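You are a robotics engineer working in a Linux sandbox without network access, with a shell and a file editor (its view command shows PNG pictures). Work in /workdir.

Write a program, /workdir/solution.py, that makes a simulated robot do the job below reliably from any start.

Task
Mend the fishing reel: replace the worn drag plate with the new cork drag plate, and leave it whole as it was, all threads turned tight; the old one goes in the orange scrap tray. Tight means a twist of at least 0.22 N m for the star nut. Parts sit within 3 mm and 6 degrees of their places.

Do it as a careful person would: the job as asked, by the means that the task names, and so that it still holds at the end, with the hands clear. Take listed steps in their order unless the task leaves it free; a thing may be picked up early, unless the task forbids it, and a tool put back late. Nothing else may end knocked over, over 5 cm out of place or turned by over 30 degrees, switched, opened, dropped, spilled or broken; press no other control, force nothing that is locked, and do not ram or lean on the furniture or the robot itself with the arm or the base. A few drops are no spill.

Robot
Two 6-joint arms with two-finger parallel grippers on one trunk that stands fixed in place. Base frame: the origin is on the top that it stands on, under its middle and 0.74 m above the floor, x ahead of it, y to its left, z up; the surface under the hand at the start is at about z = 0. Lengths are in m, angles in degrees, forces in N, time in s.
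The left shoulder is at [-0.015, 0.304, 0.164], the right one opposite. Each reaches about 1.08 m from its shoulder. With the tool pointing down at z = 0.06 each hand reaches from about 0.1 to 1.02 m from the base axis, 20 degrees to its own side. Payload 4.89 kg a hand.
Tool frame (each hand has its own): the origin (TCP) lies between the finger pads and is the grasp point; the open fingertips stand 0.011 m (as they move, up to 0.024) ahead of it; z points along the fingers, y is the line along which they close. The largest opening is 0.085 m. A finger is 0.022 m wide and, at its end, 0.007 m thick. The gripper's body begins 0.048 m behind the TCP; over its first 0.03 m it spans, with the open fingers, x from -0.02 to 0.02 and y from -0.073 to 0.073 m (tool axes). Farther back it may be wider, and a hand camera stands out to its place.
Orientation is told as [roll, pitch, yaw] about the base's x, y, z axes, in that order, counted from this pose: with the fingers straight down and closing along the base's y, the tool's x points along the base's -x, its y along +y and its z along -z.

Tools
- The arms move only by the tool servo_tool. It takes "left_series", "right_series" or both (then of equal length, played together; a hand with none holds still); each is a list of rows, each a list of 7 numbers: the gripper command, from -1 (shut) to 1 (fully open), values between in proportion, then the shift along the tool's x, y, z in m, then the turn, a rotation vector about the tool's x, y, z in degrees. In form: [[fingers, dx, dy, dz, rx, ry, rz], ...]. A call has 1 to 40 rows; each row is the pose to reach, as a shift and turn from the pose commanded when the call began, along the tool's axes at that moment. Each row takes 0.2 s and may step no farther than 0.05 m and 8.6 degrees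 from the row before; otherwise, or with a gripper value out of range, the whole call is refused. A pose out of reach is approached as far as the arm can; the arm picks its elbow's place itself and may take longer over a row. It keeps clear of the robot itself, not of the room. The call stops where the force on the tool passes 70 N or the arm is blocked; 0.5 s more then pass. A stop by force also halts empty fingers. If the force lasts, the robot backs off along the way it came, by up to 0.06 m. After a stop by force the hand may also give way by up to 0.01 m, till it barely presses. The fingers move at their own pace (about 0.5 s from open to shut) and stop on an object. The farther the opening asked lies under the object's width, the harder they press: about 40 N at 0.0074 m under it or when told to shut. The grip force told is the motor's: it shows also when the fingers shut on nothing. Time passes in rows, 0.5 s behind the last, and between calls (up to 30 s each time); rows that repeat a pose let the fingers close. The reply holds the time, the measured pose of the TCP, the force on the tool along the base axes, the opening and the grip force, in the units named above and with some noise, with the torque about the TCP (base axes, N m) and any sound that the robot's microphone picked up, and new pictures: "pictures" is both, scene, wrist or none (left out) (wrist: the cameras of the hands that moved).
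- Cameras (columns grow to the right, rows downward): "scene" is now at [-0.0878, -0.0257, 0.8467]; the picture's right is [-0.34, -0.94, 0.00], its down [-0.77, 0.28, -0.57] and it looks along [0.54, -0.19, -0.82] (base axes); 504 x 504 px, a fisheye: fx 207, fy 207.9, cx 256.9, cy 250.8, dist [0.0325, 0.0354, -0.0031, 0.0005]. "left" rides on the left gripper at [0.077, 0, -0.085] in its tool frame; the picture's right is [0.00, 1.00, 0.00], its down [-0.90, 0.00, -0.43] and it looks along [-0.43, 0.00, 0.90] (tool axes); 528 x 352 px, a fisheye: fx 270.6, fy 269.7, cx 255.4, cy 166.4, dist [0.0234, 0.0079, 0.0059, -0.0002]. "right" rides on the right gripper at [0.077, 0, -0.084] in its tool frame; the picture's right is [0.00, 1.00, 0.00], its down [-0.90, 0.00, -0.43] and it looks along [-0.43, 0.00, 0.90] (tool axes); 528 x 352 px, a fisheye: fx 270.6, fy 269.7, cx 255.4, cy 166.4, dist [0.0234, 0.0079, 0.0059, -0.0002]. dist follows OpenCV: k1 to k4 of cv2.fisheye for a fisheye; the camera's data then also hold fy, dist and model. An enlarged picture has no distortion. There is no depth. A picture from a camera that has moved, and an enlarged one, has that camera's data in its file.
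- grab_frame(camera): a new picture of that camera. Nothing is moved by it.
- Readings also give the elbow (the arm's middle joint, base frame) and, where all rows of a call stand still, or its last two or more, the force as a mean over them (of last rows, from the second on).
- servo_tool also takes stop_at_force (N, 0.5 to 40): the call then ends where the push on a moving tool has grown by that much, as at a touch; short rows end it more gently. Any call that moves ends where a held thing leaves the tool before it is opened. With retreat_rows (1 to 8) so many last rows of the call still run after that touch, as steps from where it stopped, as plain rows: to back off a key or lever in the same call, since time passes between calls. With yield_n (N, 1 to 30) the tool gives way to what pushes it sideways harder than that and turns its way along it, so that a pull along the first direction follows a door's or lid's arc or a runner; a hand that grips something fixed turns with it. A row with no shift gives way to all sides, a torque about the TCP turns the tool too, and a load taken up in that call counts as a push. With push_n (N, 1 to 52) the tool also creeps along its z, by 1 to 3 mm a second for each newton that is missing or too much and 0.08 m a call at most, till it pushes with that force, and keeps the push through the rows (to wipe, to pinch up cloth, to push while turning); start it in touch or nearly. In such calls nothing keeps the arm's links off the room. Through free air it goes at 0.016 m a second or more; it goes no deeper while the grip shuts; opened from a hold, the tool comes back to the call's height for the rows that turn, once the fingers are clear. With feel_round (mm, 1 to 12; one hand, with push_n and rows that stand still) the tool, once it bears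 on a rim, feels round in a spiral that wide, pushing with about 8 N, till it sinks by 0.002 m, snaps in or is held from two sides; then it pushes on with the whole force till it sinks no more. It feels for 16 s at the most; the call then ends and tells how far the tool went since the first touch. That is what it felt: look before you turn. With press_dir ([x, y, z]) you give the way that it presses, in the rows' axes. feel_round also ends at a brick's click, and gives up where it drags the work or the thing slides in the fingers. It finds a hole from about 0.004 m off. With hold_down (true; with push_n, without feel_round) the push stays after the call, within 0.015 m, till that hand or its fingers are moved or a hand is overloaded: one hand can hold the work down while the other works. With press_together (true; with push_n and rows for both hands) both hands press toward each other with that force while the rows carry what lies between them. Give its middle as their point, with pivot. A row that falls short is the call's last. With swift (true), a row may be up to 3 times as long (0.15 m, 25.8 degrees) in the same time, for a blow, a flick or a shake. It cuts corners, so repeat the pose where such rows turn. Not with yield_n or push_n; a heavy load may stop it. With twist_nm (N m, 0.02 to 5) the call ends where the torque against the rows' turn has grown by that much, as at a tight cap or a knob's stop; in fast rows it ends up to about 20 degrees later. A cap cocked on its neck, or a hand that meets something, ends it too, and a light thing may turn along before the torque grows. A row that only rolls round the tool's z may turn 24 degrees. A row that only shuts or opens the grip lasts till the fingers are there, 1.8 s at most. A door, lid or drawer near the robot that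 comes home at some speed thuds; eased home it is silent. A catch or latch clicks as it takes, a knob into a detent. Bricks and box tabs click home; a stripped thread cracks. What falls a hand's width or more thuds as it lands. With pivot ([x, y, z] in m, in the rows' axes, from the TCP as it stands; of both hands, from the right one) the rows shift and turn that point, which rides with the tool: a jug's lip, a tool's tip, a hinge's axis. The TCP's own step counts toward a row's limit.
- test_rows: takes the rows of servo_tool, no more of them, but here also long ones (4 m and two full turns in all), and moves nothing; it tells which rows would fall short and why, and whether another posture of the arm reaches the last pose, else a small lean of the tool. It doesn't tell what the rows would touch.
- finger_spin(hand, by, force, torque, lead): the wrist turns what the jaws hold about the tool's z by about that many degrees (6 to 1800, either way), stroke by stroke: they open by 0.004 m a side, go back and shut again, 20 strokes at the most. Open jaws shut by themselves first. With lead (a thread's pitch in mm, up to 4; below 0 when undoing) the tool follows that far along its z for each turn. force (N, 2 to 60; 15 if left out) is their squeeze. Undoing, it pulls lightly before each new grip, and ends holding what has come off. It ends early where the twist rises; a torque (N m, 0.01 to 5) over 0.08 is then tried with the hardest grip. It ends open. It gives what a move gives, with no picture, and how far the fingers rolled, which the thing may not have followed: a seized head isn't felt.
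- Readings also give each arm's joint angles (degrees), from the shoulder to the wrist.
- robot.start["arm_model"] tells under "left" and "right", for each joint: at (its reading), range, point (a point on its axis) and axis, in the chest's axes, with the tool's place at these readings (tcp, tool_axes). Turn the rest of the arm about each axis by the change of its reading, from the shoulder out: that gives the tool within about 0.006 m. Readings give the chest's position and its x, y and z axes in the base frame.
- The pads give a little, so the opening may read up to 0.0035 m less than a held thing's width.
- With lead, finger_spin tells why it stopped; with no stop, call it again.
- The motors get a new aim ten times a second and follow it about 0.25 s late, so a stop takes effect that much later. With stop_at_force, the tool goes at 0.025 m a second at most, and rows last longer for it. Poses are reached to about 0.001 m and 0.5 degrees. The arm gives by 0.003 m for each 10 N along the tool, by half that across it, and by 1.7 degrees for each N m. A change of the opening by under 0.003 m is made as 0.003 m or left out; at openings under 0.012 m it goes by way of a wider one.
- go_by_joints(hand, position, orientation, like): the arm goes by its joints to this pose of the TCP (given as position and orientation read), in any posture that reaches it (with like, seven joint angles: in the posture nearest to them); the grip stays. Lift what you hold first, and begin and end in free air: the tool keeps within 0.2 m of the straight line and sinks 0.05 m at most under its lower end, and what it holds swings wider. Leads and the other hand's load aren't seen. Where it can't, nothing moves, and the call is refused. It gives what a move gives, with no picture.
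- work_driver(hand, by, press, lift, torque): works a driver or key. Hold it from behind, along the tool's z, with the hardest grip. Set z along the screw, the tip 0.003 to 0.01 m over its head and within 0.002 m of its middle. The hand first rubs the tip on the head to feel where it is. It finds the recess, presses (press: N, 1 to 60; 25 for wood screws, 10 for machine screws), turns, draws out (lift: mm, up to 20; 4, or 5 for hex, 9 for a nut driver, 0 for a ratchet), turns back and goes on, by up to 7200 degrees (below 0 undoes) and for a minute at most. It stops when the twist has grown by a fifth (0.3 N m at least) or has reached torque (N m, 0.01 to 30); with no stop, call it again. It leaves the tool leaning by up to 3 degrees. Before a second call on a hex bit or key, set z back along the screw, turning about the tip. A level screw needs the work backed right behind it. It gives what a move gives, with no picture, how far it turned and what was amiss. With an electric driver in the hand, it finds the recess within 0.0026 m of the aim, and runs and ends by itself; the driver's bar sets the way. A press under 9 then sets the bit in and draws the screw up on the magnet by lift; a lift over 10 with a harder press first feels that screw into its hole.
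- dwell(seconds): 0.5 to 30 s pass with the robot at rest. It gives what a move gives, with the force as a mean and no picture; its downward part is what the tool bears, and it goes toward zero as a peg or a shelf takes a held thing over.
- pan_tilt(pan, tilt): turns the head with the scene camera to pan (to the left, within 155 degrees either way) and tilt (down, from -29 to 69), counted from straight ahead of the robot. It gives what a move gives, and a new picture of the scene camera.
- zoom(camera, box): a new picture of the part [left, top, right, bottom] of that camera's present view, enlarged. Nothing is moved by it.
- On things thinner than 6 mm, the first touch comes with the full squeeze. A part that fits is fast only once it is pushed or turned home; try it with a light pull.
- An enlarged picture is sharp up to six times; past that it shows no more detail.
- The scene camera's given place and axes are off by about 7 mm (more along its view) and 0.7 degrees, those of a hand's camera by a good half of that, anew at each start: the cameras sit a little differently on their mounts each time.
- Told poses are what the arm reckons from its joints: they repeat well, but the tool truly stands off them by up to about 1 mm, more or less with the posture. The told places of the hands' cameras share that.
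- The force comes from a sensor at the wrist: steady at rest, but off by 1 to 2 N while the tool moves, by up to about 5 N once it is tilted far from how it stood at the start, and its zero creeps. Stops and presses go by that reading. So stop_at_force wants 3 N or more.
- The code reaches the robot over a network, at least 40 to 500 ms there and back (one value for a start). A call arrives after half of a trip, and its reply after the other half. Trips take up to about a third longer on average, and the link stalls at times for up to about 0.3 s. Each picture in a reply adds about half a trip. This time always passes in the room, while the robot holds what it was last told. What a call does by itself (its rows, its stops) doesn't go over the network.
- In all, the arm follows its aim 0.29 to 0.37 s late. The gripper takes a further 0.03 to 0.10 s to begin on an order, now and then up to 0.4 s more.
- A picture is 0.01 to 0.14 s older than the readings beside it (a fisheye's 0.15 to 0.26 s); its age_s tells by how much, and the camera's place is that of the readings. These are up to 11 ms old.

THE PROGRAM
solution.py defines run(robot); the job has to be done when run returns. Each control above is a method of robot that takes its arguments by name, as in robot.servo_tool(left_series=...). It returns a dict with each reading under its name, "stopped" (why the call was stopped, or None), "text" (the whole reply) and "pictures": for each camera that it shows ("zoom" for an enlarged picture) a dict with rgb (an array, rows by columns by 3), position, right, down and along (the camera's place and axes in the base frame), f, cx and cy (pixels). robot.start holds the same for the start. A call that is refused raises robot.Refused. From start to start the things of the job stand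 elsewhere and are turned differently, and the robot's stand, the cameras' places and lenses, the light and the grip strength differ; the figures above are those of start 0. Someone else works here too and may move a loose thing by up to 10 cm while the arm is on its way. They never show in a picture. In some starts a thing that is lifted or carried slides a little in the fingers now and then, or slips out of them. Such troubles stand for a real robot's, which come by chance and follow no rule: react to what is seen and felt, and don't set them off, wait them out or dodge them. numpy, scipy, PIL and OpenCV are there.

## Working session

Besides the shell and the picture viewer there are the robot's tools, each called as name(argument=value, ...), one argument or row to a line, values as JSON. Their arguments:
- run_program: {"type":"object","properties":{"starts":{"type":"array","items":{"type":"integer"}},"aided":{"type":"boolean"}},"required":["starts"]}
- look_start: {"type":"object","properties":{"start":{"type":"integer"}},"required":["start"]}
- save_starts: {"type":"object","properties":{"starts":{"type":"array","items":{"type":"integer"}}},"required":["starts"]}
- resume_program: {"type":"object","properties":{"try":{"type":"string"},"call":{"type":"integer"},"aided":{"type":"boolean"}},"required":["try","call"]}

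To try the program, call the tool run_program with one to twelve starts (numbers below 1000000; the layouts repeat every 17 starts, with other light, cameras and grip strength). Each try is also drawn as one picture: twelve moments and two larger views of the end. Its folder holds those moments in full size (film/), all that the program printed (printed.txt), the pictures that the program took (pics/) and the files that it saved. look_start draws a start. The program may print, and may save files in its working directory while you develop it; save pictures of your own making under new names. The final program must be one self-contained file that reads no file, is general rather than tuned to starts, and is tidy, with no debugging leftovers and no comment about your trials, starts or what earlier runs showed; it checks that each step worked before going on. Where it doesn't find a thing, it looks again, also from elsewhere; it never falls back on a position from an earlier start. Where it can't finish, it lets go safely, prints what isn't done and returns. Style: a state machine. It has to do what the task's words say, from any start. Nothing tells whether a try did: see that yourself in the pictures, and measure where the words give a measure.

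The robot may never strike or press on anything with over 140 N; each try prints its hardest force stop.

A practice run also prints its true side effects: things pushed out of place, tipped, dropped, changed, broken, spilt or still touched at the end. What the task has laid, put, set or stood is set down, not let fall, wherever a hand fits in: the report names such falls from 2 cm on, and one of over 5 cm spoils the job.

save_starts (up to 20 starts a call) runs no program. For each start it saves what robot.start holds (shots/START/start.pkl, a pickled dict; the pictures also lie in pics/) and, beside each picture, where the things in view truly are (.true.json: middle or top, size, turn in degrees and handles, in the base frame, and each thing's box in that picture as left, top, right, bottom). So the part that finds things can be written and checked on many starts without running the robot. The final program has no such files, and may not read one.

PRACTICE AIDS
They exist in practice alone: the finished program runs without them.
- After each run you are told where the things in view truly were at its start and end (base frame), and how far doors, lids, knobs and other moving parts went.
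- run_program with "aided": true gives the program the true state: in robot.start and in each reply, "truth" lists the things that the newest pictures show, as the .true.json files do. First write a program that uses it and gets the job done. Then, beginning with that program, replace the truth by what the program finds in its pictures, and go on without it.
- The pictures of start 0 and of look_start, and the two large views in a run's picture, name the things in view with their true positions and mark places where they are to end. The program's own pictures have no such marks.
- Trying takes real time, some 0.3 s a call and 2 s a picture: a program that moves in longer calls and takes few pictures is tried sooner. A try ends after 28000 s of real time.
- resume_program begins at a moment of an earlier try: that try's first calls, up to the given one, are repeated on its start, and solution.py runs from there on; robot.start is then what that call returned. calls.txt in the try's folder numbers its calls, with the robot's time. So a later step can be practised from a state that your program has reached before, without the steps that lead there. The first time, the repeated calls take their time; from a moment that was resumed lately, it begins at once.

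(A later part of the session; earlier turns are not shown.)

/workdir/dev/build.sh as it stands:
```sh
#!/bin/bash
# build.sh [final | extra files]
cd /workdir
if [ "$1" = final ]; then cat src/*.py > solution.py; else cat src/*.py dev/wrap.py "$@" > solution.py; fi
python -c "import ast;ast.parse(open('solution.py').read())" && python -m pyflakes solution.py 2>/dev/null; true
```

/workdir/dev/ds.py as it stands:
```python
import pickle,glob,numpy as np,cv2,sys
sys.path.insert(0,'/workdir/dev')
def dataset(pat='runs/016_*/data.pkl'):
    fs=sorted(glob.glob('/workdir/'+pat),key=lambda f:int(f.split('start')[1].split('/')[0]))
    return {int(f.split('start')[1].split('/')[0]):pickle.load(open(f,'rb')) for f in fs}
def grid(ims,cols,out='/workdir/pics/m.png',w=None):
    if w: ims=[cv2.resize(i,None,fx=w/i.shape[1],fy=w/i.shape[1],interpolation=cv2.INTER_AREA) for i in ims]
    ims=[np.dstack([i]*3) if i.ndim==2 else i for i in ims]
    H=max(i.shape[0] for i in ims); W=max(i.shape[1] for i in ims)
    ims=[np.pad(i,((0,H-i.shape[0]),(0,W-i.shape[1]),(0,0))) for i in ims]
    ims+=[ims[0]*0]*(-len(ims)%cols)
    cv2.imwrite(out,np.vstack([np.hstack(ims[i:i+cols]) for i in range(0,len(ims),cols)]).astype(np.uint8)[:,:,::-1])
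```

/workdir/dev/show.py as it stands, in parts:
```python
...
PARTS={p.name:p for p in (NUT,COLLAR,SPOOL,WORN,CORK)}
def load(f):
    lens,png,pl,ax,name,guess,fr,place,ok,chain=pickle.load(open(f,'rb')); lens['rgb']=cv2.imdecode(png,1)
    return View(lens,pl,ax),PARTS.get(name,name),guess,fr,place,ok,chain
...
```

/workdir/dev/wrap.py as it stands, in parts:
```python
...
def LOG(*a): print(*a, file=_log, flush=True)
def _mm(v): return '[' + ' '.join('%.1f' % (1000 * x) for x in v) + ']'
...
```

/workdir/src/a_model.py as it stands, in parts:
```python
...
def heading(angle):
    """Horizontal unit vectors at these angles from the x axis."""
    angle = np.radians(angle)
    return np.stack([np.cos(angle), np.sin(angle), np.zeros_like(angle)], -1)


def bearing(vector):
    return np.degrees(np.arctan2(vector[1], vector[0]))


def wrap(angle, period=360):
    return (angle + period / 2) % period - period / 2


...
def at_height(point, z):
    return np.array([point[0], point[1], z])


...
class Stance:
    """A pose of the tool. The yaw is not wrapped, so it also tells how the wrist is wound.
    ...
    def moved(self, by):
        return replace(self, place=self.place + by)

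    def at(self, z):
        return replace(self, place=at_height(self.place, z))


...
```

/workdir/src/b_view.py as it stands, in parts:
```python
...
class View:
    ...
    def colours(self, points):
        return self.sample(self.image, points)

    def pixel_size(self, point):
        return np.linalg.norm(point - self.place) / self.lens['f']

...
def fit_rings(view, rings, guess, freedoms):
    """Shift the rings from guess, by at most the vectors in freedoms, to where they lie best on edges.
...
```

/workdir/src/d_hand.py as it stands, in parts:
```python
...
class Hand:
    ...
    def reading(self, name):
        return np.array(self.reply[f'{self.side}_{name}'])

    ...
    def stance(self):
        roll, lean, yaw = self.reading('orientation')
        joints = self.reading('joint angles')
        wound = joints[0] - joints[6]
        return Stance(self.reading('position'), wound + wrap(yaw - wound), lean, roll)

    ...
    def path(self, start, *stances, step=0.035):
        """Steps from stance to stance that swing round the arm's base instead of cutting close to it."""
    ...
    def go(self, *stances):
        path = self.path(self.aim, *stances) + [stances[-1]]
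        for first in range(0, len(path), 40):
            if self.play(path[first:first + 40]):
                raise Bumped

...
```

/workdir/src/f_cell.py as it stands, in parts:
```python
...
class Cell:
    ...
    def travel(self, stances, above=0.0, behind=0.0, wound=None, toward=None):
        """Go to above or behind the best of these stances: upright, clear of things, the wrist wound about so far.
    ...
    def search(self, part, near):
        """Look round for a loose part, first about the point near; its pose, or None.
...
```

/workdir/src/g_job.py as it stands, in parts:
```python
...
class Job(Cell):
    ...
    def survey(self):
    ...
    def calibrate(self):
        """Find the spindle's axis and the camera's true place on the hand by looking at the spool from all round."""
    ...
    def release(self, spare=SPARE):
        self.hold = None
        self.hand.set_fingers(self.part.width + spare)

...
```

```bash
cd /workdir && cat > dev/lg.py <<'E'
"""lg.py RUN pattern before after : compact log around a pattern"""
import sys, re
run, pat = sys.argv[1], sys.argv[2]
b, a = (int(sys.argv[3]), int(sys.argv[4])) if len(sys.argv) > 4 else (6, 30)
L = open('runs/%s/log.txt' % run).read().split('\n')
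keep = set()
for i, l in enumerate(L):
    if re.search(pat, l): keep |= set(range(max(i - b, 0), min(i + a + 1, len(L))))
last = -1
for i in sorted(keep):
    l = L[i]
    l = re.sub(r" T \[[^\]]*\]", "", l) if 'tighten' not in l else l
    l = re.sub(r"\{'stop_at_force': ([\d.]+)\}", r"sf\1", l)
    l = l.replace('stopped in row', 'STOP').replace(' (right hand)', '').replace('/travel/go', '/tg').replace('/set_fingers', '/sf')
    if i != last + 1: print('...')
    print(l[:170]); last = i
E
python dev/lg.py 024_start4 '!!' 8 32; grep -h 'spool' runs/024_start4/log.txt | grep see | cut -c1-170
```

```text
...
150 276.7 put_on/release/sf 1  [181.4 -98.0 63.9] [-0.2, 24.9, 74.8] F [0.2, -1.0, -0.1] w70.0 f0 j-20  
151 278.0 put_on/rise/go 2  [181.2 -98.4 93.5] [-0.2, 24.9, 74.8] F [0.4, -0.8, -1.0] w70.0 f0 j-20  
== check_seat cork plate call 151
   see18 check_seat/see_on_spindle/see cork plate OK [180.0 -102.5 40.5] off [-0.1 -0.2 -3.5] edge [0.31 0.76] col 0.88 yaw 0.0
== fetch spool call 152
153 280.0 fetch/release/sf 1  [181.2 -98.4 93.4] [-0.2, 24.9, 74.8] F [0.3, -0.6, -0.9] w50.0 f0 j-20  
156 287.0 fetch/approach/tg 27  [429.0 -321.3 85.8] [0.1, 0.2, -90.2] F [-0.5, 0.0, 0.2] w50.0 f0 j84  
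   see19 fetch/look_again/see_lying/see spool NO [420.3 -332.6 0.0] off [-9.1 -11.7 0.0] edge [0.11 0.04 0.05] col 0.77 
!! fetch Slipped()
== recover spool call 157
158 289.0 recover/rise/go 2  [428.6 -321.2 116.0] [0.2, 0.1, -90.1] F [-0.1, -0.4, -0.2] w50.0 f0 j84  
160 291.9 recover/search/viewpoints/face/tg 8  [404.9 -356.5 191.8] [0.0, 20.2, -120.2] F [0.0, 0.2, -0.4] w50.0 f0 j92  
163 294.5 recover/search/viewpoints/face/tg 5  [536.3 -386.6 173.8] [0.1, 0.3, -120.0] F [-0.7, -0.2, 0.1] w50.0 f0 j108  
166 297.7 recover/search/viewpoints/face/tg 7  [425.0 -249.4 173.9] [0.2, 0.0, -90.0] F [0.0, -0.4, -0.1] w50.0 f0 j96  
   likely20 spool 3 [410.0 -406.0 24.0] [274.0 -318.0 84.0] [658.0 -358.0 124.0] [706.0 -406.0 74.0] [830.0 -382.0 34.0]
169 302.1 recover/search/examine/viewpoints/face/tg 8  [385.8 -440.9 145.3] [0.3, 20.1, -120.1] F [0.0, 0.4, 0.6] w50.0 f0 j74  
172 304.7 recover/search/examine/viewpoints/face/tg 4  [482.7 -471.0 136.6] [0.3, 0.0, -120.1] F [-1.0, -0.1, 0.1] w50.0 f0 j95  
175 307.8 recover/search/examine/viewpoints/face/tg 7  [368.6 -357.8 136.3] [0.3, 0.0, -120.1] F [0.1, -0.5, 0.5] w50.0 f0 j106  
   loc21 recover/search/examine spool 3 at [410.0 -406.0 24.0] score 0.89 [410.0 -406.0 24.7] yaw -1 tilt 2 fall 89
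   see22 recover/look_again/see_lying/see spool OK [410.1 -405.8 0.0] off [0.1 1.0 0.0] edge [0.85 0.5  0.67] col 0.88 yaw 88.3
== fetch spool call 177
180 326.6 fetch/approach/tg 5  [409.2 -406.7 85.0] [0.3, 0.2, -92.0] F [-0.6, 0.0, 0.1] w50.0 f0 j71  
   see23 fetch/look_again/see_lying/see spool OK [409.6 -405.8 0.0] off [-0.5 0.0 0.0] edge [0.85 0.47 0.59] col 0.94 yaw 88.4
182 328.6 fetch/grip/go 2  [409.2 -406.6 85.1] [0.4, 0.2, -91.6] F [-0.1, -0.2, 0.2] w50.0 f0 j71  
183 331.4 fetch/grip/probe 9 sf8.0 [408.7 -406.4 55.1] [0.4, 0.2, -91.6] F [-0.7, 0.0, 0.3] w50.0 f0 j71  
184 333.4 fetch/grip/shut/sf 1  [408.7 -406.4 55.3] [0.4, 0.2, -91.6] F [-0.5, -0.2, 0.4] w32.0 f42 j71  
185 334.7 fetch/go 2  [408.4 -406.2 75.2] [0.4, 0.2, -91.6] F [-0.5, 0.0, -2.0] w32.0 f43 j71  
   see24 fetch/check_hold spool OK [408.4 -405.6 19.9] off [-0.4 0.0 0.0] edge [0.8  0.65 0.53] col 0.77 yaw 88.4
== put_on spool call 186
188 343.0 put_on/tg 32  [178.9 -102.6 182.4] [-0.1, 0.3, 135.4] F [0.2, -0.2, -1.5] w32.0 f43 j-89  
   see25 put_on/check_hold spool OK [179.6 -102.9 127.1] off [-0.2 -0.1 0.0] edge [0.86 0.54 0.52] col 0.69 yaw 135.5
190 344.8 put_on/slide_down/go 1  [179.0 -102.6 182.4] [-0.2, 0.3, 135.3] F [0.2, -0.6, -1.8] w32.0 f42 j-89  
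191 350.1 put_on/slide_down/probe 22 sf4.0 [179.4 -102.4 104.4] [-0.1, 0.3, 135.3] F [-0.3, -0.5, 0.7] w32.0 f43 j-89 STOP 22: the force on the tool changed by as much as
192 351.5 put_on/release/sf 1  [179.4 -102.4 104.3] [-0.1, 0.3, 135.3] F [-0.4, 0.0, 0.5] w50.4 f0 j-89  
193 352.9 put_on/rise/go 2  [179.3 -102.4 134.4] [-0.1, 0.3, 135.3] F [-0.4, -0.6, -0.5] w50.4 f0 j-89  
== check_seat spool call 193
   see26 check_seat/see_on_spindle/see spool OK [180.2 -102.6 49.5] off [0.2 -0.3 -3.5] edge [0.54 0.44 0.59] col 0.88 yaw 135.2
== fetch collar call 194
195 354.6 fetch/release/sf 1  [179.3 -102.4 134.2] [-0.1, 0.3, 135.4] F [-0.1, -0.4, -0.4] w40.4 f0 j-89  
198 359.9 fetch/approach/tg 18  [419.1 -231.8 56.8] [-0.1, -0.5, 14.9] F [-0.5, 0.0, -0.1] w40.4 f0 j-6  
   see27 fetch/look_again/see_lying/see collar OK [419.9 -230.5 0.0] off [-0.1 0.0 0.0] edge [0.82 0.75] col 1.00 yaw 0.0
   see9 take_off/grip_on_spindle/see_on_spindle/see spool OK [180.3 -102.8 49.4] off [0.3 -0.5 -3.6] edge [0.56 0.42 0.54] col 0.85 yaw 135.5
   see10 lift_off/check_hold spool OK [180.2 -103.0 127.8] off [0.6 -0.5 0.0] edge [0.87 0.54 0.55] col 0.71 yaw 135.3
   see11 park/look_again/see_lying/see spool OK [429.3 -320.9 0.0] off [-0.1 -0.2 0.0] edge [0.84 0.51 0.6 ] col 0.92 yaw 90.1
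   see19 fetch/look_again/see_lying/see spool NO [420.3 -332.6 0.0] off [-9.1 -11.7 0.0] edge [0.11 0.04 0.05] col 0.77 
   see22 recover/look_again/see_lying/see spool OK [410.1 -405.8 0.0] off [0.1 1.0 0.0] edge [0.85 0.5  0.67] col 0.88 yaw 88.3
   see23 fetch/look_again/see_lying/see spool OK [409.6 -405.8 0.0] off [-0.5 0.0 0.0] edge [0.85 0.47 0.59] col 0.94 yaw 88.4
   see24 fetch/check_hold spool OK [408.4 -405.6 19.9] off [-0.4 0.0 0.0] edge [0.8  0.65 0.53] col 0.77 yaw 88.4
   see25 put_on/check_hold spool OK [179.6 -102.9 127.1] off [-0.2 -0.1 0.0] edge [0.86 0.54 0.52] col 0.69 yaw 135.5
   see26 check_seat/see_on_spindle/see spool OK [180.2 -102.6 49.5] off [0.2 -0.3 -3.5] edge [0.54 0.44 0.59] col 0.88 yaw 135.2
```

```bash
cd /workdir && python dev/lg.py 024_start8 '!!' 4 45
```

```text
...
86 158.6 take_off/grip_on_spindle/grip/probe 9 sf8.0 [180.6 -102.5 117.2] [0.1, -0.1, -179.8] F [-0.3, -0.2, 0.0] w39.6 f0 j-134  
87 159.8 take_off/grip_on_spindle/grip/shut/sf 1  [180.5 -102.5 117.4] [0.1, 0.0, -179.9] F [-0.5, 0.2, 0.8] w22.0 f30 j-134  
== lift_off collar call 87
88 162.7 lift_off/draw_off/probe 11 sf12.0 [180.6 -102.6 153.4] [0.1, -0.1, -179.9] F [0.0, 0.1, -0.4] w0.0 f24 j-134 STOP 11: the held thing left the tool; the commanded
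!! lift_off Slipped()
== recover collar call 88
89 164.0 recover/release/sf 1  [180.6 -102.5 153.3] [0.1, -0.1, -179.9] F [-0.2, -0.3, -0.6] w40.0 f0 j-134  
90 165.2 recover/rise/go 2  [180.1 -103.0 183.2] [0.1, 0.0, -179.9] F [-0.2, -0.1, -0.6] w40.0 f0 j-134  
92 168.1 recover/face/tg 9  [115.0 -104.0 152.2] [0.1, 0.0, 119.9] F [0.4, 0.1, 0.0] w40.0 f0 j-64  
   see7 recover/see_on_spindle/see collar OK [180.5 -102.9 91.9] off [0.1 -0.2 -3.1] edge [0.45 0.53] col 0.83 yaw 0.0
== take_off collar call 93
96 170.4 take_off/grip_on_spindle/approach/tg 4  [179.8 -103.5 146.3] [0.0, 0.2, 105.3] F [-0.7, 0.4, 0.1] w40.0 f0 j-59  
   see8 take_off/grip_on_spindle/see_on_spindle/see collar OK [180.6 -103.0 91.3] off [0.3 -0.3 -3.7] edge [0.48 0.5 ] col 0.83 yaw 0.0
98 171.8 take_off/grip_on_spindle/grip/go 1  [179.7 -103.4 146.4] [-0.1, 0.2, 105.4] F [-0.4, -0.3, 0.2] w40.0 f0 j-59  
99 174.4 take_off/grip_on_spindle/grip/probe 9 sf8.0 [180.2 -102.4 116.6] [-0.1, 0.2, 105.4] F [-0.7, -0.3, 0.2] w40.0 f0 j-59  
100 175.6 take_off/grip_on_spindle/grip/shut/sf 1  [180.2 -102.4 116.7] [-0.1, 0.2, 105.4] F [-0.3, -0.2, 0.3] w21.6 f30 j-59  
== lift_off collar call 100
101 178.6 lift_off/draw_off/probe 11 sf12.0 [179.9 -102.9 153.0] [-0.1, 0.2, 105.4] F [-0.3, 0.0, -0.7] w21.6 f30 j-59  
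   see9 lift_off/check_hold collar OK [180.0 -103.3 127.3] off [-0.1 -0.1 0.0] edge [0.56 0.52] col 0.88 yaw 0.0
== park collar call 102
104 181.6 park/set_down/tg 8  [329.6 -129.9 56.0] [-0.2, 0.1, 90.0] F [-0.2, 0.3, -0.5] w21.6 f30 j-62  
105 184.3 park/set_down/probe 11 sf4.0 [329.8 -129.6 25.4] [-0.2, 0.1, 90.0] F [-0.1, 0.1, 0.6] w21.6 f30 j-63 STOP 10: the force on the tool changed by as much as was as
106 185.5 park/set_down/release/sf 1  [329.8 -129.6 25.4] [-0.2, 0.1, 90.0] F [0.5, -0.2, 0.2] w40.4 f0 j-63  
107 186.7 park/set_down/rise/go 2  [329.5 -129.8 55.7] [-0.2, 0.1, 90.0] F [0.0, -0.3, -0.6] w40.8 f0 j-63  
   see10 park/look_again/see_lying/see collar OK [329.7 -130.0 0.0] off [-0.1 -0.1 0.0] edge [0.74 0.6 ] col 1.00 yaw 0.0
== take_off spool call 108
109 188.2 take_off/grip_on_spindle/release/sf 1  [329.6 -129.8 55.6] [-0.2, 0.1, 90.0] F [0.2, -0.3, -0.6] w50.8 f0 j-63  
112 191.2 take_off/grip_on_spindle/approach/tg 10  [180.0 -103.3 133.6] [-0.2, 0.0, 135.2] F [0.2, -0.2, -0.3] w50.8 f0 j-89  
   see11 take_off/grip_on_spindle/see_on_spindle/see spool OK [180.4 -102.9 49.2] off [0.0 -0.2 -3.8] edge [0.55 0.42 0.57] col 0.83 yaw 135.1
114 192.6 take_off/grip_on_spindle/grip/go 1  [180.1 -103.4 133.6] [-0.1, 0.0, 135.2] F [0.2, -0.1, -0.2] w50.8 f0 j-89  
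115 195.2 take_off/grip_on_spindle/grip/probe 9 sf8.0 [180.4 -102.4 103.5] [-0.1, 0.0, 135.2] F [-0.4, 0.2, 0.3] w50.8 f0 j-89  
116 197.0 take_off/grip_on_spindle/grip/shut/sf 1  [180.3 -102.5 103.7] [-0.1, 0.0, 135.2] F [-0.4, -0.3, 0.3] w32.0 f30 j-89  
== lift_off spool call 116
117 202.0 lift_off/draw_off/probe 21 sf12.0 [180.2 -103.0 182.3] [-0.1, 0.0, 135.2] F [0.1, 0.3, -2.3] w32.0 f30 j-89  
   see12 lift_off/check_hold spool OK [180.1 -103.3 127.6] off [-0.3 -0.3 0.0] edge [0.79 0.53 0.46] col 0.67 yaw 135.1
== park spool call 118
120 205.4 park/set_down/tg 10  [390.4 -200.0 85.0] [0.1, -0.2, 105.1] F [-0.6, 0.4, -1.8] w32.0 f30 j-91  
121 208.0 park/set_down/probe 11 sf4.0 [390.5 -200.0 56.7] [0.1, -0.2, 105.1] F [0.2, -0.1, -1.9] w32.0 f30 j-91 STOP 10: the force on the tool changed by as much as was 
122 209.2 park/set_down/release/sf 1  [390.6 -200.0 56.8] [0.1, -0.2, 105.1] F [-0.2, 0.2, 0.2] w50.4 f0 j-91  
123 210.3 park/set_down/rise/go 2  [389.9 -199.6 86.5] [0.1, -0.2, 105.1] F [-0.2, 0.1, -0.5] w50.4 f0 j-91  
   see13 park/look_again/see_lying/see spool OK [390.5 -200.2 0.0] off [0.4 -0.1 0.0] edge [0.79 0.51 0.57] col 0.92 yaw 100.7
== take_off worn plate call 124
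126 213.0 take_off/measure_tray/viewpoints/face/tg 7  [268.0 -291.6 187.7] [0.0, 19.8, 90.1] F [-1.3, -0.6, -0.4] w50.4 f0 j-71  
128 214.5 take_off/grip_on_spindle/release/sf 1  [267.8 -292.4 187.5] [0.0, 19.8, 90.1] F [-1.1, -0.4, -0.9] w70.4 f0 j-71  
131 217.7 take_off/grip_on_spindle/approach/tg 10  [180.0 -85.8 91.5] [0.0, 24.9, 90.1] F [-1.5, -0.8, -0.1] w70.4 f0 j-30  
   see14 take_off/grip_on_spindle/see_on_spindle/see worn plate OK [180.2 -102.8 38.5] off [-0.2 -0.1 -5.5] edge [0.42] col 1.00 yaw 0.0
133 218.9 take_off/grip_on_spindle/grip/go 1  [180.1 -86.1 91.6] [0.0, 25.0, 90.1] F [-1.3, -0.7, -0.4] w70.4 f0 j-30  
134 221.5 take_off/grip_on_spindle/grip/probe 9 sf8.0 [180.7 -98.3 64.1] [0.0, 25.0, 90.1] F [-1.5, -0.6, 0.2] w70.4 f0 j-31  
135 223.4 take_off/grip_on_spindle/grip/shut/sf 1  [180.5 -98.3 64.3] [0.0, 25.0, 90.2] F [-1.5, -0.4, -0.2] w52.0 f30 j-31  
== lift_off worn plate call 135
```

```bash
cd /workdir && grep '^==' runs/024_start2/log.txt | tr '\n' ';'; echo; grep '^==' runs/024_start12/log.txt | tr '\n' ';'; echo;  grep '^==' runs/024_start13/log.txt | tr '\n' ';'; echo; grep '^==' runs/024_start8/log.txt | tr '\n' ';'; echo; grep -h ' NO \| test ' runs/024_start*/log.txt | cut -c1-170
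```

```text
== survey star nut call 0;== calibrate star nut call 8;== unscrew star nut call 24;== lift_off star nut call 71;== park star nut call 73;== take_off collar call 79;== lift_off collar call 87;== park collar call 89;== take_off spool call 95;== lift_off spool call 103;== park spool call 105;== take_off worn plate call 111;== lift_off worn plate call 122;== scrap worn plate call 124;== fetch cork plate call 133;== fetch cork plate call 142;== put_on cork plate call 153;== check_seat cork plate call 160;== fetch spool call 161;== put_on spool call 171;== check_seat spool call 182;== fetch collar call 183;== put_on collar call 193;== check_seat collar call 200;== fetch star nut call 201;== put_on star nut call 211;== screw star nut call 216;== finish star nut call 262;
== survey star nut call 0;== calibrate star nut call 8;== unscrew star nut call 24;== lift_off star nut call 71;== park star nut call 73;== take_off collar call 79;== lift_off collar call 87;== take_off collar call 93;== lift_off collar call 100;== park collar call 102;== take_off spool call 108;== lift_off spool call 116;== park spool call 118;== take_off worn plate call 124;== lift_off worn plate call 135;== scrap worn plate call 137;== fetch cork plate call 146;== recover cork plate call 159;== fetch cork plate call 180;== put_on cork plate call 195;== check_seat cork plate call 204;== fetch spool call 205;== put_on spool call 215;== check_seat spool call 224;== fetch collar call 225;== put_on collar call 235;== check_seat collar call 242;== fetch star nut call 243;== put_on star nut call 253;== park star nut call 270;== fetch star nut call 276;== put_on star nut call 285;== screw star nut call 290;== finish star nut call 335;
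== survey star nut call 0;== calibrate star nut call 8;== unscrew star nut call 24;== lift_off star nut call 71;== park star nut call 73;== take_off collar call 79;== lift_off collar call 87;== park collar call 89;== take_off spool call 95;== lift_off spool call 103;== park spool call 105;== take_off worn plate call 111;== lift_off worn plate call 122;== scrap worn plate call 124;== fetch cork plate call 133;== put_on cork plate call 142;== check_seat cork plate call 149;== fetch spool call 150;== put_on spool call 160;== check_seat spool call 167;== fetch collar call 168;== recover collar call 173;== fetch collar call 193;== put_on collar call 202;== check_seat collar call 213;== fetch star nut call 214;== put_on star nut call 224;== screw star nut call 229;== finish star nut call 273;
== survey star nut call 0;== calibrate star nut call 8;== unscrew star nut call 24;== lift_off star nut call 71;== park star nut call 73;== take_off collar call 79;== lift_off collar call 87;== recover collar call 88;== take_off collar call 93;== lift_off collar call 100;== park collar call 102;== take_off spool call 108;== lift_off spool call 116;== park spool call 118;== take_off worn plate call 124;== lift_off worn plate call 135;== scrap worn plate call 137;== fetch cork plate call 146;== fetch cork plate call 150;== put_on cork plate call 159;== park cork plate call 172;== fetch cork plate call 178;== put_on cork plate call 187;== check_seat cork plate call 200;== fetch spool call 201;== put_on spool call 211;== check_seat spool call 221;== fetch collar call 222;== put_on collar call 232;== check_seat collar call 239;== fetch star nut call 240;== put_on star nut call 250;== screw star nut call 255;== finish star nut call 299;
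   see11 lift_off/check_hold spool NO [304.6 -148.9 127.2] off [0.1 1.0 0.0] edge [0.76 0.48 0.24] col 0.94 
147   test right hand would fall short: row 10, 11 (row 10: the arm would meet the robot's body; short by 0.023 m and 4.0 degrees; no clear posture reaches the l
148   test right hand would fall short: row 12, 13 (row 12: the arm would meet the robot's body; short by 0.016 m and 2.0 degrees; no clear posture reaches the l
149   test right hand would fall short: row 16, 17 (row 16: the arm would meet the robot's body; short by 0.022 m and 1.0 degrees; no clear posture reaches the l
151   test right hand would fall short: row 11, 12 (row 11: the arm would meet the robot's body; short by 0.026 m and 0.0 degrees; no clear posture reaches the l
181   test right hand would fall short: row 5, 6, 7, 8, 9, 10 (row 5: the arm would meet the robot's body; short by 0.006 m and 4.0 degrees; no clear posture rea
182   test right hand would fall short: row 10, 11 (row 10: the arm would meet the robot's body; short by 0.017 m and 3.0 degrees; no clear posture reaches the l
183   test right hand would fall short: row 17, 18 (row 17: the arm would meet the robot's body; short by 0.025 m and 2.0 degrees; no clear posture reaches the l
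184   test right hand would fall short: row 7, 8, 9, 10, 11, 12 (row 7: the arm would meet the robot's body; short by 0.01 m and 7.0 degrees; another posture of 
186   test right hand would fall short: row 13, 14 (row 13: the arm would meet the robot's body; short by 0.025 m and 0.0 degrees; no clear posture reaches the l
   see37 fetch/check_hold star nut NO [250.4 -50.1 19.7] off [-0.2 -0.2 0.0] edge [0.84 0.65] col 0.44 
   see23 fetch/look_again/see_lying/see collar NO [221.2 -120.7 0.0] off [11.4 -11.4 0.0] edge [0.01 0.09] col 0.00 
135   test right hand would fall short: row 21, 22 (row 21: the arm would meet the robot's body; short by 0.03 m and 0.0 degrees; no clear posture reaches the la
144   test right hand would fall short: row 2, 3 (row 2: the arm would meet the robot's body; short by 0.008 m and 0.0 degrees; no clear posture reaches the last
135   test right hand would fall short: row 13, 14 (row 13: the arm would meet the robot's body; short by 0.026 m and 0.0 degrees; no clear posture reaches the l
   see19 fetch/look_again/see_lying/see spool NO [420.3 -332.6 0.0] off [-9.1 -11.7 0.0] edge [0.11 0.04 0.05] col 0.77 
   see20 put_on/check_hold cork plate NO [179.9 -102.6 127.3] off [-0.1 0.1 0.0] edge [0.68 0.24] col 1.00 
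   see23 put_on/slide_down/check_hold cork plate NO [179.8 -104.6 109.7] off [-0.0 -1.0 0.0] edge [0.48 0.15] col 1.00 
   see24 put_on/slide_down/check_hold cork plate NO [179.6 -110.7 119.1] off [-0.2 -7.1 9.4] edge [0.69 0.05] col 1.00 
   see25 put_on/slide_down/check_hold cork plate NO [180.1 -104.3 109.1] off [0.0 -1.1 0.0] edge [0.49 0.17] col 1.00 
   see26 put_on/slide_down/check_hold cork plate NO [180.1 -109.8 117.5] off [-0.0 -6.5 8.4] edge [0.65 0.02] col 1.00 
   see27 put_on/slide_down/check_hold cork plate NO [180.4 -101.4 102.0] off [0.0 0.0 0.0] edge [0.56 0.19] col 1.00 
   see28 put_on/slide_down/check_hold cork plate NO [180.2 -108.3 111.4] off [-0.2 -7.0 9.5] edge [0.7  0.08] col 1.00 
   see35 put_on/slide_down/check_hold cork plate NO [180.5 -102.5 102.9] off [1.0 0.6 0.0] edge [0.43 0.15] col 1.00 
```

```bash
cd /workdir && python dev/lg.py 024_start8 '== fetch cork' 0 28 | cut -c1-175; echo; python dev/lg.py 024_start8 'call 187' 0 22; cat dev/show.py
```

```text
...
== fetch cork plate call 146
149 245.2 fetch/approach/tg 16  [107.5 -58.1 53.0] [0.0, 14.9, -14.9] F [-0.2, -1.0, -0.2] w70.0 f0 j65  
   see17 fetch/look_again/see_lying/see cork plate OK [91.5 -48.2 0.0] off [-6.3 7.1 0.0] edge [0.75 0.69] col 1.00 yaw 0.0
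== fetch cork plate call 150
153 250.6 fetch/approach/tg 19  [91.2 -48.3 52.1] [-0.1, -0.3, 105.0] F [0.6, 0.0, 0.2] w69.6 f0 j-41  
   see18 fetch/look_again/see_lying/see cork plate OK [91.3 -48.7 0.0] off [-0.2 -0.5 0.0] edge [0.72 0.56] col 1.00 yaw 0.0
155 252.1 fetch/grip/go 2  [91.2 -48.4 52.1] [-0.1, -0.3, 105.0] F [0.1, 0.3, 0.0] w69.6 f0 j-41  
156 254.7 fetch/grip/probe 9 sf8.0 [91.1 -48.6 22.2] [-0.1, -0.3, 105.0] F [0.1, -0.1, 0.0] w69.6 f0 j-41  
157 256.8 fetch/grip/shut/sf 1  [91.1 -48.5 22.1] [-0.1, -0.2, 105.0] F [-0.4, -1.0, 3.5] w52.0 f30 j-41  
158 258.0 fetch/go 2  [91.0 -48.7 41.4] [0.0, -0.1, 105.0] F [-0.1, -0.3, -1.1] w52.0 f30 j-41  
   see19 fetch/check_hold cork plate OK [91.0 -48.8 19.3] off [-0.1 0.2 0.0] edge [0.61 0.27] col 0.81 yaw 0.0
== put_on cork plate call 159
161 260.6 put_on/tg 7  [180.1 -102.5 149.4] [0.0, 0.0, 90.0] F [-0.4, 0.1, -0.9] w52.0 f30 j-44  
   see20 put_on/check_hold cork plate NO [179.9 -102.6 127.3] off [-0.1 0.1 0.0] edge [0.68 0.24] col 1.00 
   see21 put_on/check_hold cork plate OK [180.0 -99.6 123.5] off [-0.0 3.0 -3.8] edge [0.67 0.53] col 1.00 yaw 0.0
163 262.5 put_on/slide_down/go 2  [180.0 -105.9 149.3] [0.0, 0.0, 90.0] F [-0.1, 0.0, -0.8] w52.0 f30 j-44  
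164 264.3 put_on/slide_down/probe 22 sf4.0 [180.1 -105.6 136.3] [0.0, 0.0, 90.0] F [0.2, -0.2, 0.3] w52.0 f29 j-44 STOP 6: the force on the tool changed by as much as was
   see22 put_on/slide_down/check_hold cork plate OK [180.1 -103.6 110.4] off [0.0 -0.9 0.0] edge [0.52 0.29] col 1.00 yaw 0.0
166 265.6 put_on/slide_down/probe 19 sf6.0 [179.9 -105.6 135.6] [0.0, 0.0, 90.0] F [-0.1, 0.2, -0.4] w52.0 f30 j-44 STOP 3: the force on the tool changed by as much as wa
   see23 put_on/slide_down/check_hold cork plate NO [179.8 -104.6 109.7] off [-0.0 -1.0 0.0] edge [0.48 0.15] col 1.00 
   see24 put_on/slide_down/check_hold cork plate NO [179.6 -110.7 119.1] off [-0.2 -7.1 9.4] edge [0.69 0.05] col 1.00 
168 267.5 put_on/slide_down/probe 19 sf8.0 [180.1 -105.3 135.0] [0.0, -0.1, 90.0] F [0.2, 1.1, 0.4] w52.0 f30 j-44 STOP 3: the force on the tool changed by as much as was
   see25 put_on/slide_down/check_hold cork plate NO [180.1 -104.3 109.1] off [0.0 -1.1 0.0] edge [0.49 0.17] col 1.00 
   see26 put_on/slide_down/check_hold cork plate NO [180.1 -109.8 117.5] off [-0.0 -6.5 8.4] edge [0.65 0.02] col 1.00 
170 269.7 put_on/slide_down/probe 18 sf10.0 [180.4 -103.6 127.8] [-0.1, -0.6, 90.0] F [1.0, 3.4, -1.7] w52.0 f29 j-44 STOP 5: the force on the tool changed by as much as 
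   see27 put_on/slide_down/check_hold cork plate NO [180.4 -101.4 102.0] off [0.0 0.0 0.0] edge [0.56 0.19] col 1.00 
   see28 put_on/slide_down/check_hold cork plate NO [180.2 -108.3 111.4] off [-0.2 -7.0 9.5] edge [0.7  0.08] col 1.00 
172 272.8 put_on/draw_off/probe 8 sf12.0 [180.0 -105.8 153.3] [0.1, -0.1, 90.0] F [-0.6, 0.2, -1.0] w51.6 f29 j-45  
== park cork plate call 172
174 276.3 park/set_down/tg 12  [408.3 -311.3 56.1] [-0.1, -0.3, 45.3] F [-0.3, 0.5, -0.6] w51.6 f29 j-50  
175 279.2 park/set_down/probe 11 sf4.0 [408.9 -311.1 21.6] [-0.1, -0.3, 45.3] F [-0.2, -0.2, 0.7] w51.6 f29 j-50 STOP 11: the force on the tool changed by as much as was 
176 280.6 park/set_down/release/sf 1  [408.8 -311.1 21.6] [-0.1, -0.3, 45.3] F [0.3, 0.3, 0.3] w70.8 f0 j-50  
...
== fetch cork plate call 178
181 285.6 fetch/approach/tg 11  [408.5 -310.0 52.0] [0.2, -0.2, -29.8] F [0.2, -0.4, -0.5] w70.8 f0 j26  
   see30 fetch/look_again/see_lying/see cork plate OK [408.9 -310.3 0.0] off [-0.1 0.2 0.0] edge [0.75 0.61] col 1.00 yaw 0.0
183 286.9 fetch/grip/go 1  [408.6 -310.0 52.0] [0.2, -0.2, -29.7] F [0.0, 0.1, -0.5] w70.8 f0 j26  
184 289.5 fetch/grip/probe 9 sf8.0 [408.9 -310.1 22.5] [0.2, -0.2, -29.7] F [0.0, 0.0, 0.3] w70.8 f0 j26  
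185 291.8 fetch/grip/shut/sf 1  [408.9 -310.0 22.5] [0.2, -0.2, -29.7] F [-0.3, 0.2, 0.0] w51.2 f30 j26  
186 293.0 fetch/go 2  [408.9 -310.0 42.0] [0.2, -0.2, -29.7] F [0.3, 0.2, -1.4] w51.2 f30 j26  
   see31 fetch/check_hold cork plate OK [409.2 -309.9 19.5] off [0.2 0.1 0.0] edge [0.63 0.35] col 1.00 yaw 0.0
== put_on cork plate call 187
189 296.9 put_on/tg 13  [178.0 -104.3 149.2] [0.0, -0.3, 15.2] F [0.4, 0.0, -0.9] w51.2 f30 j31  
   see32 put_on/check_hold cork plate OK [178.1 -104.1 126.7] off [-0.1 0.0 0.0] edge [0.63 0.32] col 1.00 yaw 0.0
191 298.1 put_on/slide_down/go 1  [178.2 -104.3 149.2] [0.0, -0.4, 15.2] F [0.3, -0.1, -0.7] w51.2 f30 j31  
192 300.1 put_on/slide_down/probe 22 sf4.0 [179.1 -103.4 130.7] [0.0, -0.4, 15.2] F [1.1, 0.8, -1.4] w51.2 f30 j31 STOP 7: the force on the tool changed by as much as was
   see33 put_on/slide_down/check_hold cork plate OK [179.3 -103.2 108.2] off [0.0 0.0 0.0] edge [0.65 0.3 ] col 1.00 yaw 0.0
194 301.7 put_on/slide_down/probe 17 sf6.0 [179.5 -103.3 126.0] [0.0, -0.4, 15.2] F [0.2, -0.3, -1.0] w51.2 f30 j31 STOP 4: the force on the tool changed by as much as wa
   see34 put_on/slide_down/check_hold cork plate OK [179.6 -103.0 103.5] off [-0.1 0.1 0.0] edge [0.43 0.37] col 1.00 yaw 0.0
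196 303.1 put_on/slide_down/probe 16 sf8.0 [179.4 -103.4 125.4] [0.0, -0.4, 15.2] F [0.4, 0.8, -1.3] w51.2 f30 j31 STOP 3: the force on the tool changed by as much as was
   see35 put_on/slide_down/check_hold cork plate NO [180.5 -102.5 102.9] off [1.0 0.6 0.0] edge [0.43 0.15] col 1.00 
   see36 put_on/slide_down/check_hold cork plate OK [182.1 -102.6 100.1] off [2.6 0.5 -2.8] edge [0.3  0.61] col 1.00 yaw 0.0
198 307.8 put_on/slide_down/probe 16 sf10.0 [179.5 -103.1 67.9] [0.0, -0.4, 15.2] F [0.0, 0.3, 0.1] w51.2 f29 j31  
199 309.0 put_on/release/sf 1  [179.5 -103.1 67.9] [0.0, -0.4, 15.2] F [0.2, 0.1, 0.4] w70.4 f0 j31  
200 310.2 put_on/rise/go 2  [179.4 -103.8 98.1] [0.0, -0.4, 15.2] F [-0.2, -0.4, 0.1] w70.4 f0 j31  
== check_seat cork plate call 200
   see37 check_seat/see_on_spindle/see cork plate OK [180.3 -103.0 39.3] off [-0.0 -0.3 -4.7] edge [0.31 0.56] col 1.00 yaw 0.0
== fetch spool call 201
202 311.7 fetch/release/sf 1  [179.2 -103.9 98.1] [0.0, -0.4, 15.2] F [0.2, 0.0, -0.3] w50.4 f0 j31  
205 315.2 fetch/approach/tg 12  [389.8 -200.4 85.8] [-0.1, 0.0, 100.7] F [0.2, 0.1, -0.5] w50.4 f0 j-87  
   see38 fetch/look_again/see_lying/see spool OK [390.4 -200.2 0.0] off [-0.1 0.0 0.0] edge [0.76 0.49 0.52] col 0.94 yaw 100.6
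207 316.4 fetch/grip/go 1  [389.6 -200.2 85.9] [-0.1, 0.0, 100.7] F [-0.4, 0.0, -0.3] w50.4 f0 j-87  

...
== put_on cork plate call 187
189 296.9 put_on/tg 13  [178.0 -104.3 149.2] [0.0, -0.3, 15.2] F [0.4, 0.0, -0.9] w51.2 f30 j31  
   see32 put_on/check_hold cork plate OK [178.1 -104.1 126.7] off [-0.1 0.0 0.0] edge [0.63 0.32] col 1.00 yaw 0.0
191 298.1 put_on/slide_down/go 1  [178.2 -104.3 149.2] [0.0, -0.4, 15.2] F [0.3, -0.1, -0.7] w51.2 f30 j31  
192 300.1 put_on/slide_down/probe 22 sf4.0 [179.1 -103.4 130.7] [0.0, -0.4, 15.2] F [1.1, 0.8, -1.4] w51.2 f30 j31 STOP 7: the force on the tool changed by as much as was
   see33 put_on/slide_down/check_hold cork plate OK [179.3 -103.2 108.2] off [0.0 0.0 0.0] edge [0.65 0.3 ] col 1.00 yaw 0.0
194 301.7 put_on/slide_down/probe 17 sf6.0 [179.5 -103.3 126.0] [0.0, -0.4, 15.2] F [0.2, -0.3, -1.0] w51.2 f30 j31 STOP 4: the force on the tool changed by as much as wa
   see34 put_on/slide_down/check_hold cork plate OK [179.6 -103.0 103.5] off [-0.1 0.1 0.0] edge [0.43 0.37] col 1.00 yaw 0.0
196 303.1 put_on/slide_down/probe 16 sf8.0 [179.4 -103.4 125.4] [0.0, -0.4, 15.2] F [0.4, 0.8, -1.3] w51.2 f30 j31 STOP 3: the force on the tool changed by as much as was
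   see35 put_on/slide_down/check_hold cork plate NO [180.5 -102.5 102.9] off [1.0 0.6 0.0] edge [0.43 0.15] col 1.00 
   see36 put_on/slide_down/check_hold cork plate OK [182.1 -102.6 100.1] off [2.6 0.5 -2.8] edge [0.3  0.61] col 1.00 yaw 0.0
198 307.8 put_on/slide_down/probe 16 sf10.0 [179.5 -103.1 67.9] [0.0, -0.4, 15.2] F [0.0, 0.3, 0.1] w51.2 f29 j31  
199 309.0 put_on/release/sf 1  [179.5 -103.1 67.9] [0.0, -0.4, 15.2] F [0.2, 0.1, 0.4] w70.4 f0 j31  
200 310.2 put_on/rise/go 2  [179.4 -103.8 98.1] [0.0, -0.4, 15.2] F [-0.2, -0.4, 0.1] w70.4 f0 j31  
== check_seat cork plate call 200
   see37 check_seat/see_on_spindle/see cork plate OK [180.3 -103.0 39.3] off [-0.0 -0.3 -4.7] edge [0.31 0.56] col 1.00 yaw 0.0
== fetch spool call 201
202 311.7 fetch/release/sf 1  [179.2 -103.9 98.1] [0.0, -0.4, 15.2] F [0.2, 0.0, -0.3] w50.4 f0 j31  
205 315.2 fetch/approach/tg 12  [389.8 -200.4 85.8] [-0.1, 0.0, 100.7] F [0.2, 0.1, -0.5] w50.4 f0 j-87  
   see38 fetch/look_again/see_lying/see spool OK [390.4 -200.2 0.0] off [-0.1 0.0 0.0] edge [0.76 0.49 0.52] col 0.94 yaw 100.6
207 316.4 fetch/grip/go 1  [389.6 -200.2 85.9] [-0.1, 0.0, 100.7] F [-0.4, 0.0, -0.3] w50.4 f0 j-87  
208 319.1 fetch/grip/probe 9 sf8.0 [389.8 -200.0 56.2] [-0.1, 0.0, 100.7] F [0.2, 0.0, 0.4] w50.4 f0 j-87  
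209 320.9 fetch/grip/shut/sf 1  [389.7 -200.0 56.3] [-0.2, 0.0, 100.7] F [-0.5, -0.2, 1.4] w32.0 f30 j-87  
import sys; sys.path.insert(0,'dev')
from ds import *
exec(''.join(open(f).read() for f in sorted(glob.glob('src/*.py'))))
PARTS={p.name:p for p in (NUT,COLLAR,SPOOL,WORN,CORK)}
def load(f):
    lens,png,pl,ax,name,guess,fr,place,ok,chain=pickle.load(open(f,'rb')); lens['rgb']=cv2.imdecode(png,1)
    return View(lens,pl,ax),PARTS.get(name,name),guess,fr,place,ok,chain
def overlay(v,part,pl,text=''):
    im=(255*(v.lens['rgb']/255.)**.7).astype(np.uint8).copy()
    for r,h in getattr(part,'rings',()):
        for u in v.project(pl+h*Z+r*heading(np.arange(0,360,15.))): cv2.circle(im,tuple(int(round(a)) for a in u),1,(255,0,255),-1)
    cv2.putText(im,text,(4,22),0,.7,(255,255,0),2); return im
if __name__=='__main__':
    ims=[]
    for a in sys.argv[1:]:
        if 'start' in a: run=a; continue
        v,part,g,fr,pl,ok,ch=load('runs/%s/see%03d.pkl'%(run,int(a))); ims.append(overlay(v,part,pl,'%s %s %s'%(run,a,ok)))
    grid(ims,min(len(ims),4),w=400 if len(ims)>3 else 528)
```

```bash
cd /workdir && python dev/show.py 024_start8 19 20 21 22 23 27 31 32
```

```text
(no output)
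```

View /workdir/pics/m.png

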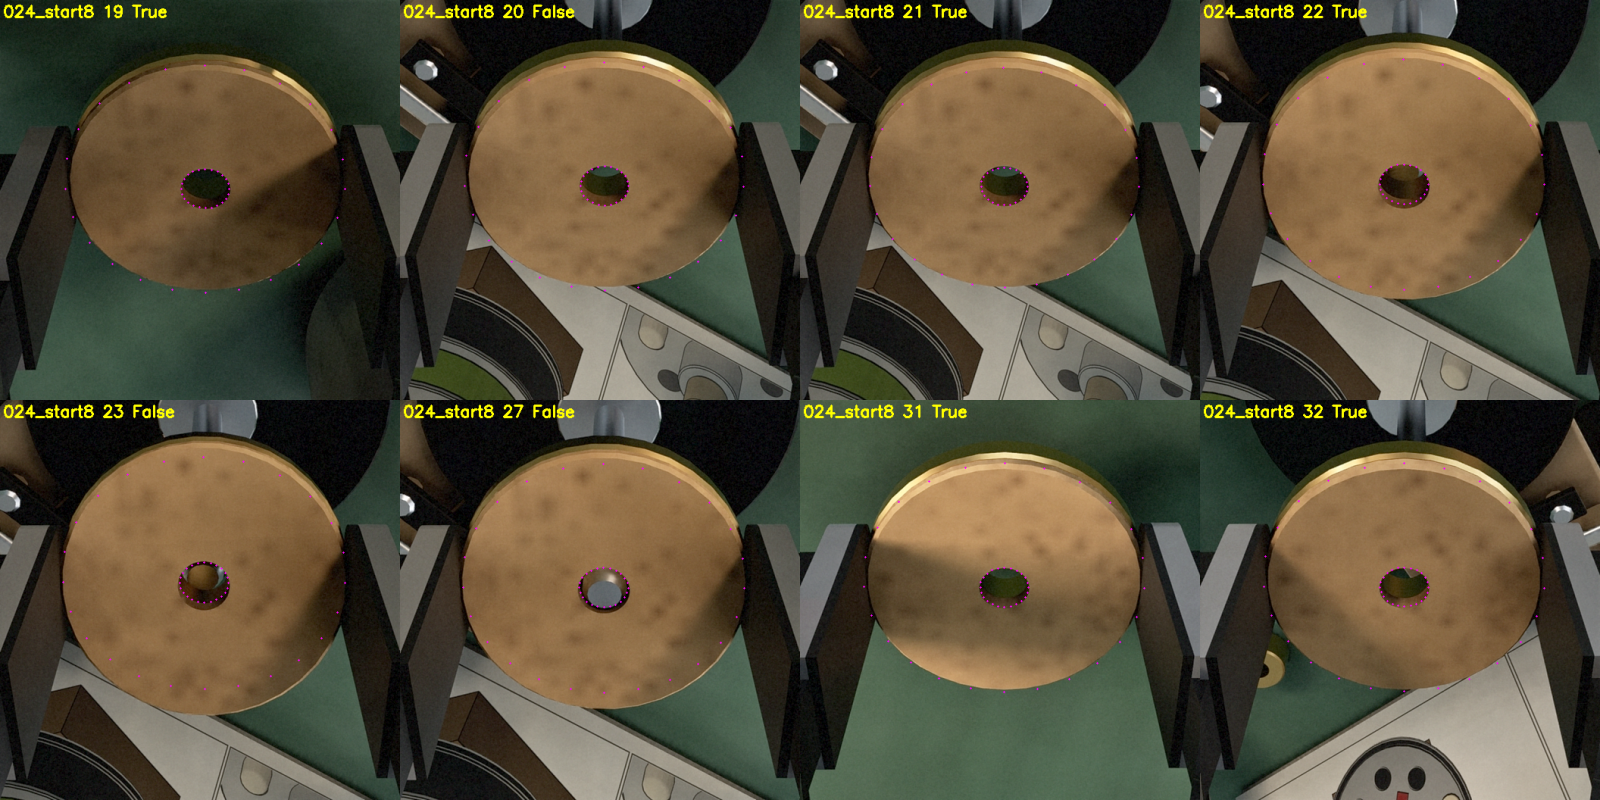

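```bash
cd /workdir && cat > dev/tr1.py <<'E'
import sys; sys.path.insert(0,'dev')
from show import *
import collections
rows=collections.defaultdict(list)
for f in sorted(glob.glob('runs/02[34]_start*/see*.pkl')+glob.glob('runs/019_start*/see*.pkl')):
    try: v,part,g,fr,pl,ok,ch=load(f)
    except Exception as e: continue
    if not ok or not hasattr(part,'name') or len(fr)!=2: continue
    key=(part.name,'hold' if 'check_hold' in ch else 'lying' if 'survey' not in ch else None)
    if key[1] is None: continue
    R,h=part.rings[-1]
    if len(part.rings)>1: pl,_=fit_rings(v,part.rings[:1],pl,[0.001*X,0.001*Y])
    near=bearing(v.place-pl)
    rs=R+np.arange(-1.6,1.21,.2)*1e-3; out=[]
    for mid in (0,180):
        o=heading(near+mid+np.arange(-40,41,4.)); px=v.pixel_size(pl)*.8
        s=[]
        for r in rs:
            a,b=(v.colours((pl+h*Z+(r+d)*o)[None]) for d in(-px,px)); st=np.linalg.norm(a-b,axis=-1)/(np.linalg.norm(a+b,axis=-1)+40)
            s.append(np.nanmean(st/(st+.06)))
        out.append(s)
    rows[key].append(out)
np.set_printoptions(precision=2,linewidth=200,suppress=True)
for k,a in sorted(rows.items()):
    R=PARTS[k[0]].rings[-1][0]; print(k,len(a)); print(' r  ',(R*1e3+np.arange(-1.6,1.21,.2))); m=np.nanmean(a,0); print(' near',m[0]); print(' far ',m[1])
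E
python dev/tr1.py 2>/dev/null
cat > dev/x3.py <<'E'
def experiment(job):
    job.survey(); job.calibrate(); h = job.hand; r = job.robot
    job.release()
    for yaw, lean, z in ((30, 0, 0.15), (100, 25, 0.15), (-40, 0, 0.127)):
        job.travel([Stance(at_height(job.reel.place, 0.16), yaw, lean)])
        t = h.aim.at(z)
        for d in (0, 0.002):
            t = t.moved(d * X)
            try:
                h.reply = r.go_by_joints(hand='right', position=[float(x) for x in t.place], orientation=[0, lean, float(wrap(t.yaw))], like=[float(a) for a in h.reading('joint angles')])
            except r.Refused as e: LOG('refused', e); continue
            h.aim = t; errs = []
            LOG('target', _mm(t.place), 'err', _mm(h.stance.place - t.place))
            for way in (X, -X, Y, -Y):
                h.go(t.moved(0.05 * Z), t.moved(0.05 * Z + 0.04 * way), t.moved(0.05 * Z), t)
                errs.append([*(1000 * (h.stance.place - t.place)), h.stance.roll, h.stance.lean - lean, h.stance.yaw - t.yaw])
            LOG('mean', np.round(np.mean(errs, 0), 2), 'sd', np.round(np.std(errs, 0), 2))
        h.go(h.aim.at(0.2))
E
dev/build.sh dev/x3.py
```

```text
('collar', 'hold') 37
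 r   [ 8.65  8.85  9.05  9.25  9.45  9.65  9.85 10.05 10.25 10.45 10.65 10.85 11.05 11.25 11.45]
 near [0.09 0.09 0.09 0.09 0.09 0.09 0.1  0.35 0.69 0.3  0.1  0.1  0.1  0.35 0.72]
 far  [0.06 0.06 0.06 0.06 0.06 0.06 0.06 0.19 0.56 0.57 0.26 0.11 0.1  0.1  0.1 ]
('collar', 'lying') 22
 r   [ 8.65  8.85  9.05  9.25  9.45  9.65  9.85 10.05 10.25 10.45 10.65 10.85 11.05 11.25 11.45]
 near [0.07 0.08 0.08 0.07 0.08 0.08 0.11 0.41 0.68 0.44 0.11 0.11 0.23 0.71 0.81]
 far  [0.06 0.06 0.06 0.06 0.06 0.06 0.09 0.31 0.69 0.66 0.5  0.24 0.15 0.13 0.12]
('cork plate', 'hold') 28
 r   [23.9 24.1 24.3 24.5 24.7 24.9 25.1 25.3 25.5 25.7 25.9 26.1 26.3 26.5 26.7]
 near [0.08 0.09 0.11 0.24 0.42 0.32 0.16 0.18 0.31 0.43 0.45 0.41 0.41 0.41 0.4 ]
 far  [0.09 0.13 0.22 0.42 0.58 0.54 0.48 0.39 0.29 0.18 0.14 0.15 0.15 0.15 0.16]
('cork plate', 'lying') 27
 r   [23.9 24.1 24.3 24.5 24.7 24.9 25.1 25.3 25.5 25.7 25.9 26.1 26.3 26.5 26.7]
 near [0.07 0.08 0.1  0.27 0.47 0.43 0.22 0.29 0.49 0.63 0.6  0.5  0.55 0.54 0.49]
 far  [0.07 0.09 0.21 0.5  0.68 0.72 0.73 0.66 0.48 0.31 0.22 0.2  0.19 0.19 0.18]
('spool', 'hold') 38
 r   [48.  48.2 48.4 48.6 48.8 49.  49.2 49.4 49.6 49.8 50.  50.2 50.4 50.6 50.8]
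 near [0.1  0.11 0.15 0.31 0.51 0.62 0.6  0.45 0.46 0.66 0.74 0.68 0.57 0.42 0.32]
 far  [0.18 0.21 0.25 0.32 0.4  0.44 0.46 0.46 0.43 0.39 0.33 0.29 0.26 0.24 0.23]
('spool', 'lying') 22
 r   [48.  48.2 48.4 48.6 48.8 49.  49.2 49.4 49.6 49.8 50.  50.2 50.4 50.6 50.8]
 near [0.09 0.1  0.16 0.32 0.5  0.61 0.61 0.49 0.52 0.7  0.74 0.69 0.54 0.4  0.31]
 far  [0.1  0.11 0.18 0.33 0.49 0.59 0.65 0.66 0.64 0.55 0.42 0.29 0.2  0.17 0.16]
('star nut', 'hold') 40
 r   [ 8.65  8.85  9.05  9.25  9.45  9.65  9.85 10.05 10.25 10.45 10.65 10.85 11.05 11.25 11.45]
 near [0.08 0.08 0.08 0.09 0.12 0.15 0.21 0.38 0.53 0.45 0.28 0.22 0.28 0.51 0.63]
 far  [0.06 0.06 0.06 0.08 0.11 0.14 0.22 0.38 0.48 0.47 0.37 0.23 0.16 0.14 0.14]
('star nut', 'lying') 22
 r   [ 8.65  8.85  9.05  9.25  9.45  9.65  9.85 10.05 10.25 10.45 10.65 10.85 11.05 11.25 11.45]
 near [0.09 0.1  0.1  0.11 0.12 0.14 0.23 0.43 0.57 0.52 0.32 0.24 0.42 0.65 0.71]
 far  [0.08 0.08 0.08 0.08 0.08 0.11 0.23 0.43 0.55 0.55 0.56 0.44 0.3  0.22 0.21]
('worn plate', 'hold') 13
 r   [24.1 24.3 24.5 24.7 24.9 25.1 25.3 25.5 25.7 25.9 26.1 26.3 26.5 26.7 26.9]
 near [0.49 0.5  0.43 0.73 0.85 0.66 0.5  0.84 0.88 0.7  0.4  0.28 0.28 0.26 0.26]
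 far  [0.23 0.22 0.22 0.23 0.33 0.6  0.66 0.62 0.67 0.5  0.3  0.26 0.24 0.23 0.23]
('worn plate', 'lying') 13
 r   [24.1 24.3 24.5 24.7 24.9 25.1 25.3 25.5 25.7 25.9 26.1 26.3 26.5 26.7 26.9]
 near [0.45 0.58 0.62 0.73 0.8  0.75 0.5  0.58 0.63 0.46 0.3  0.28 0.25 0.24 0.23]
 far  [0.22 0.23 0.22 0.26 0.37 0.56 0.67 0.78 0.77 0.61 0.36 0.22 0.19 0.18 0.17]
```

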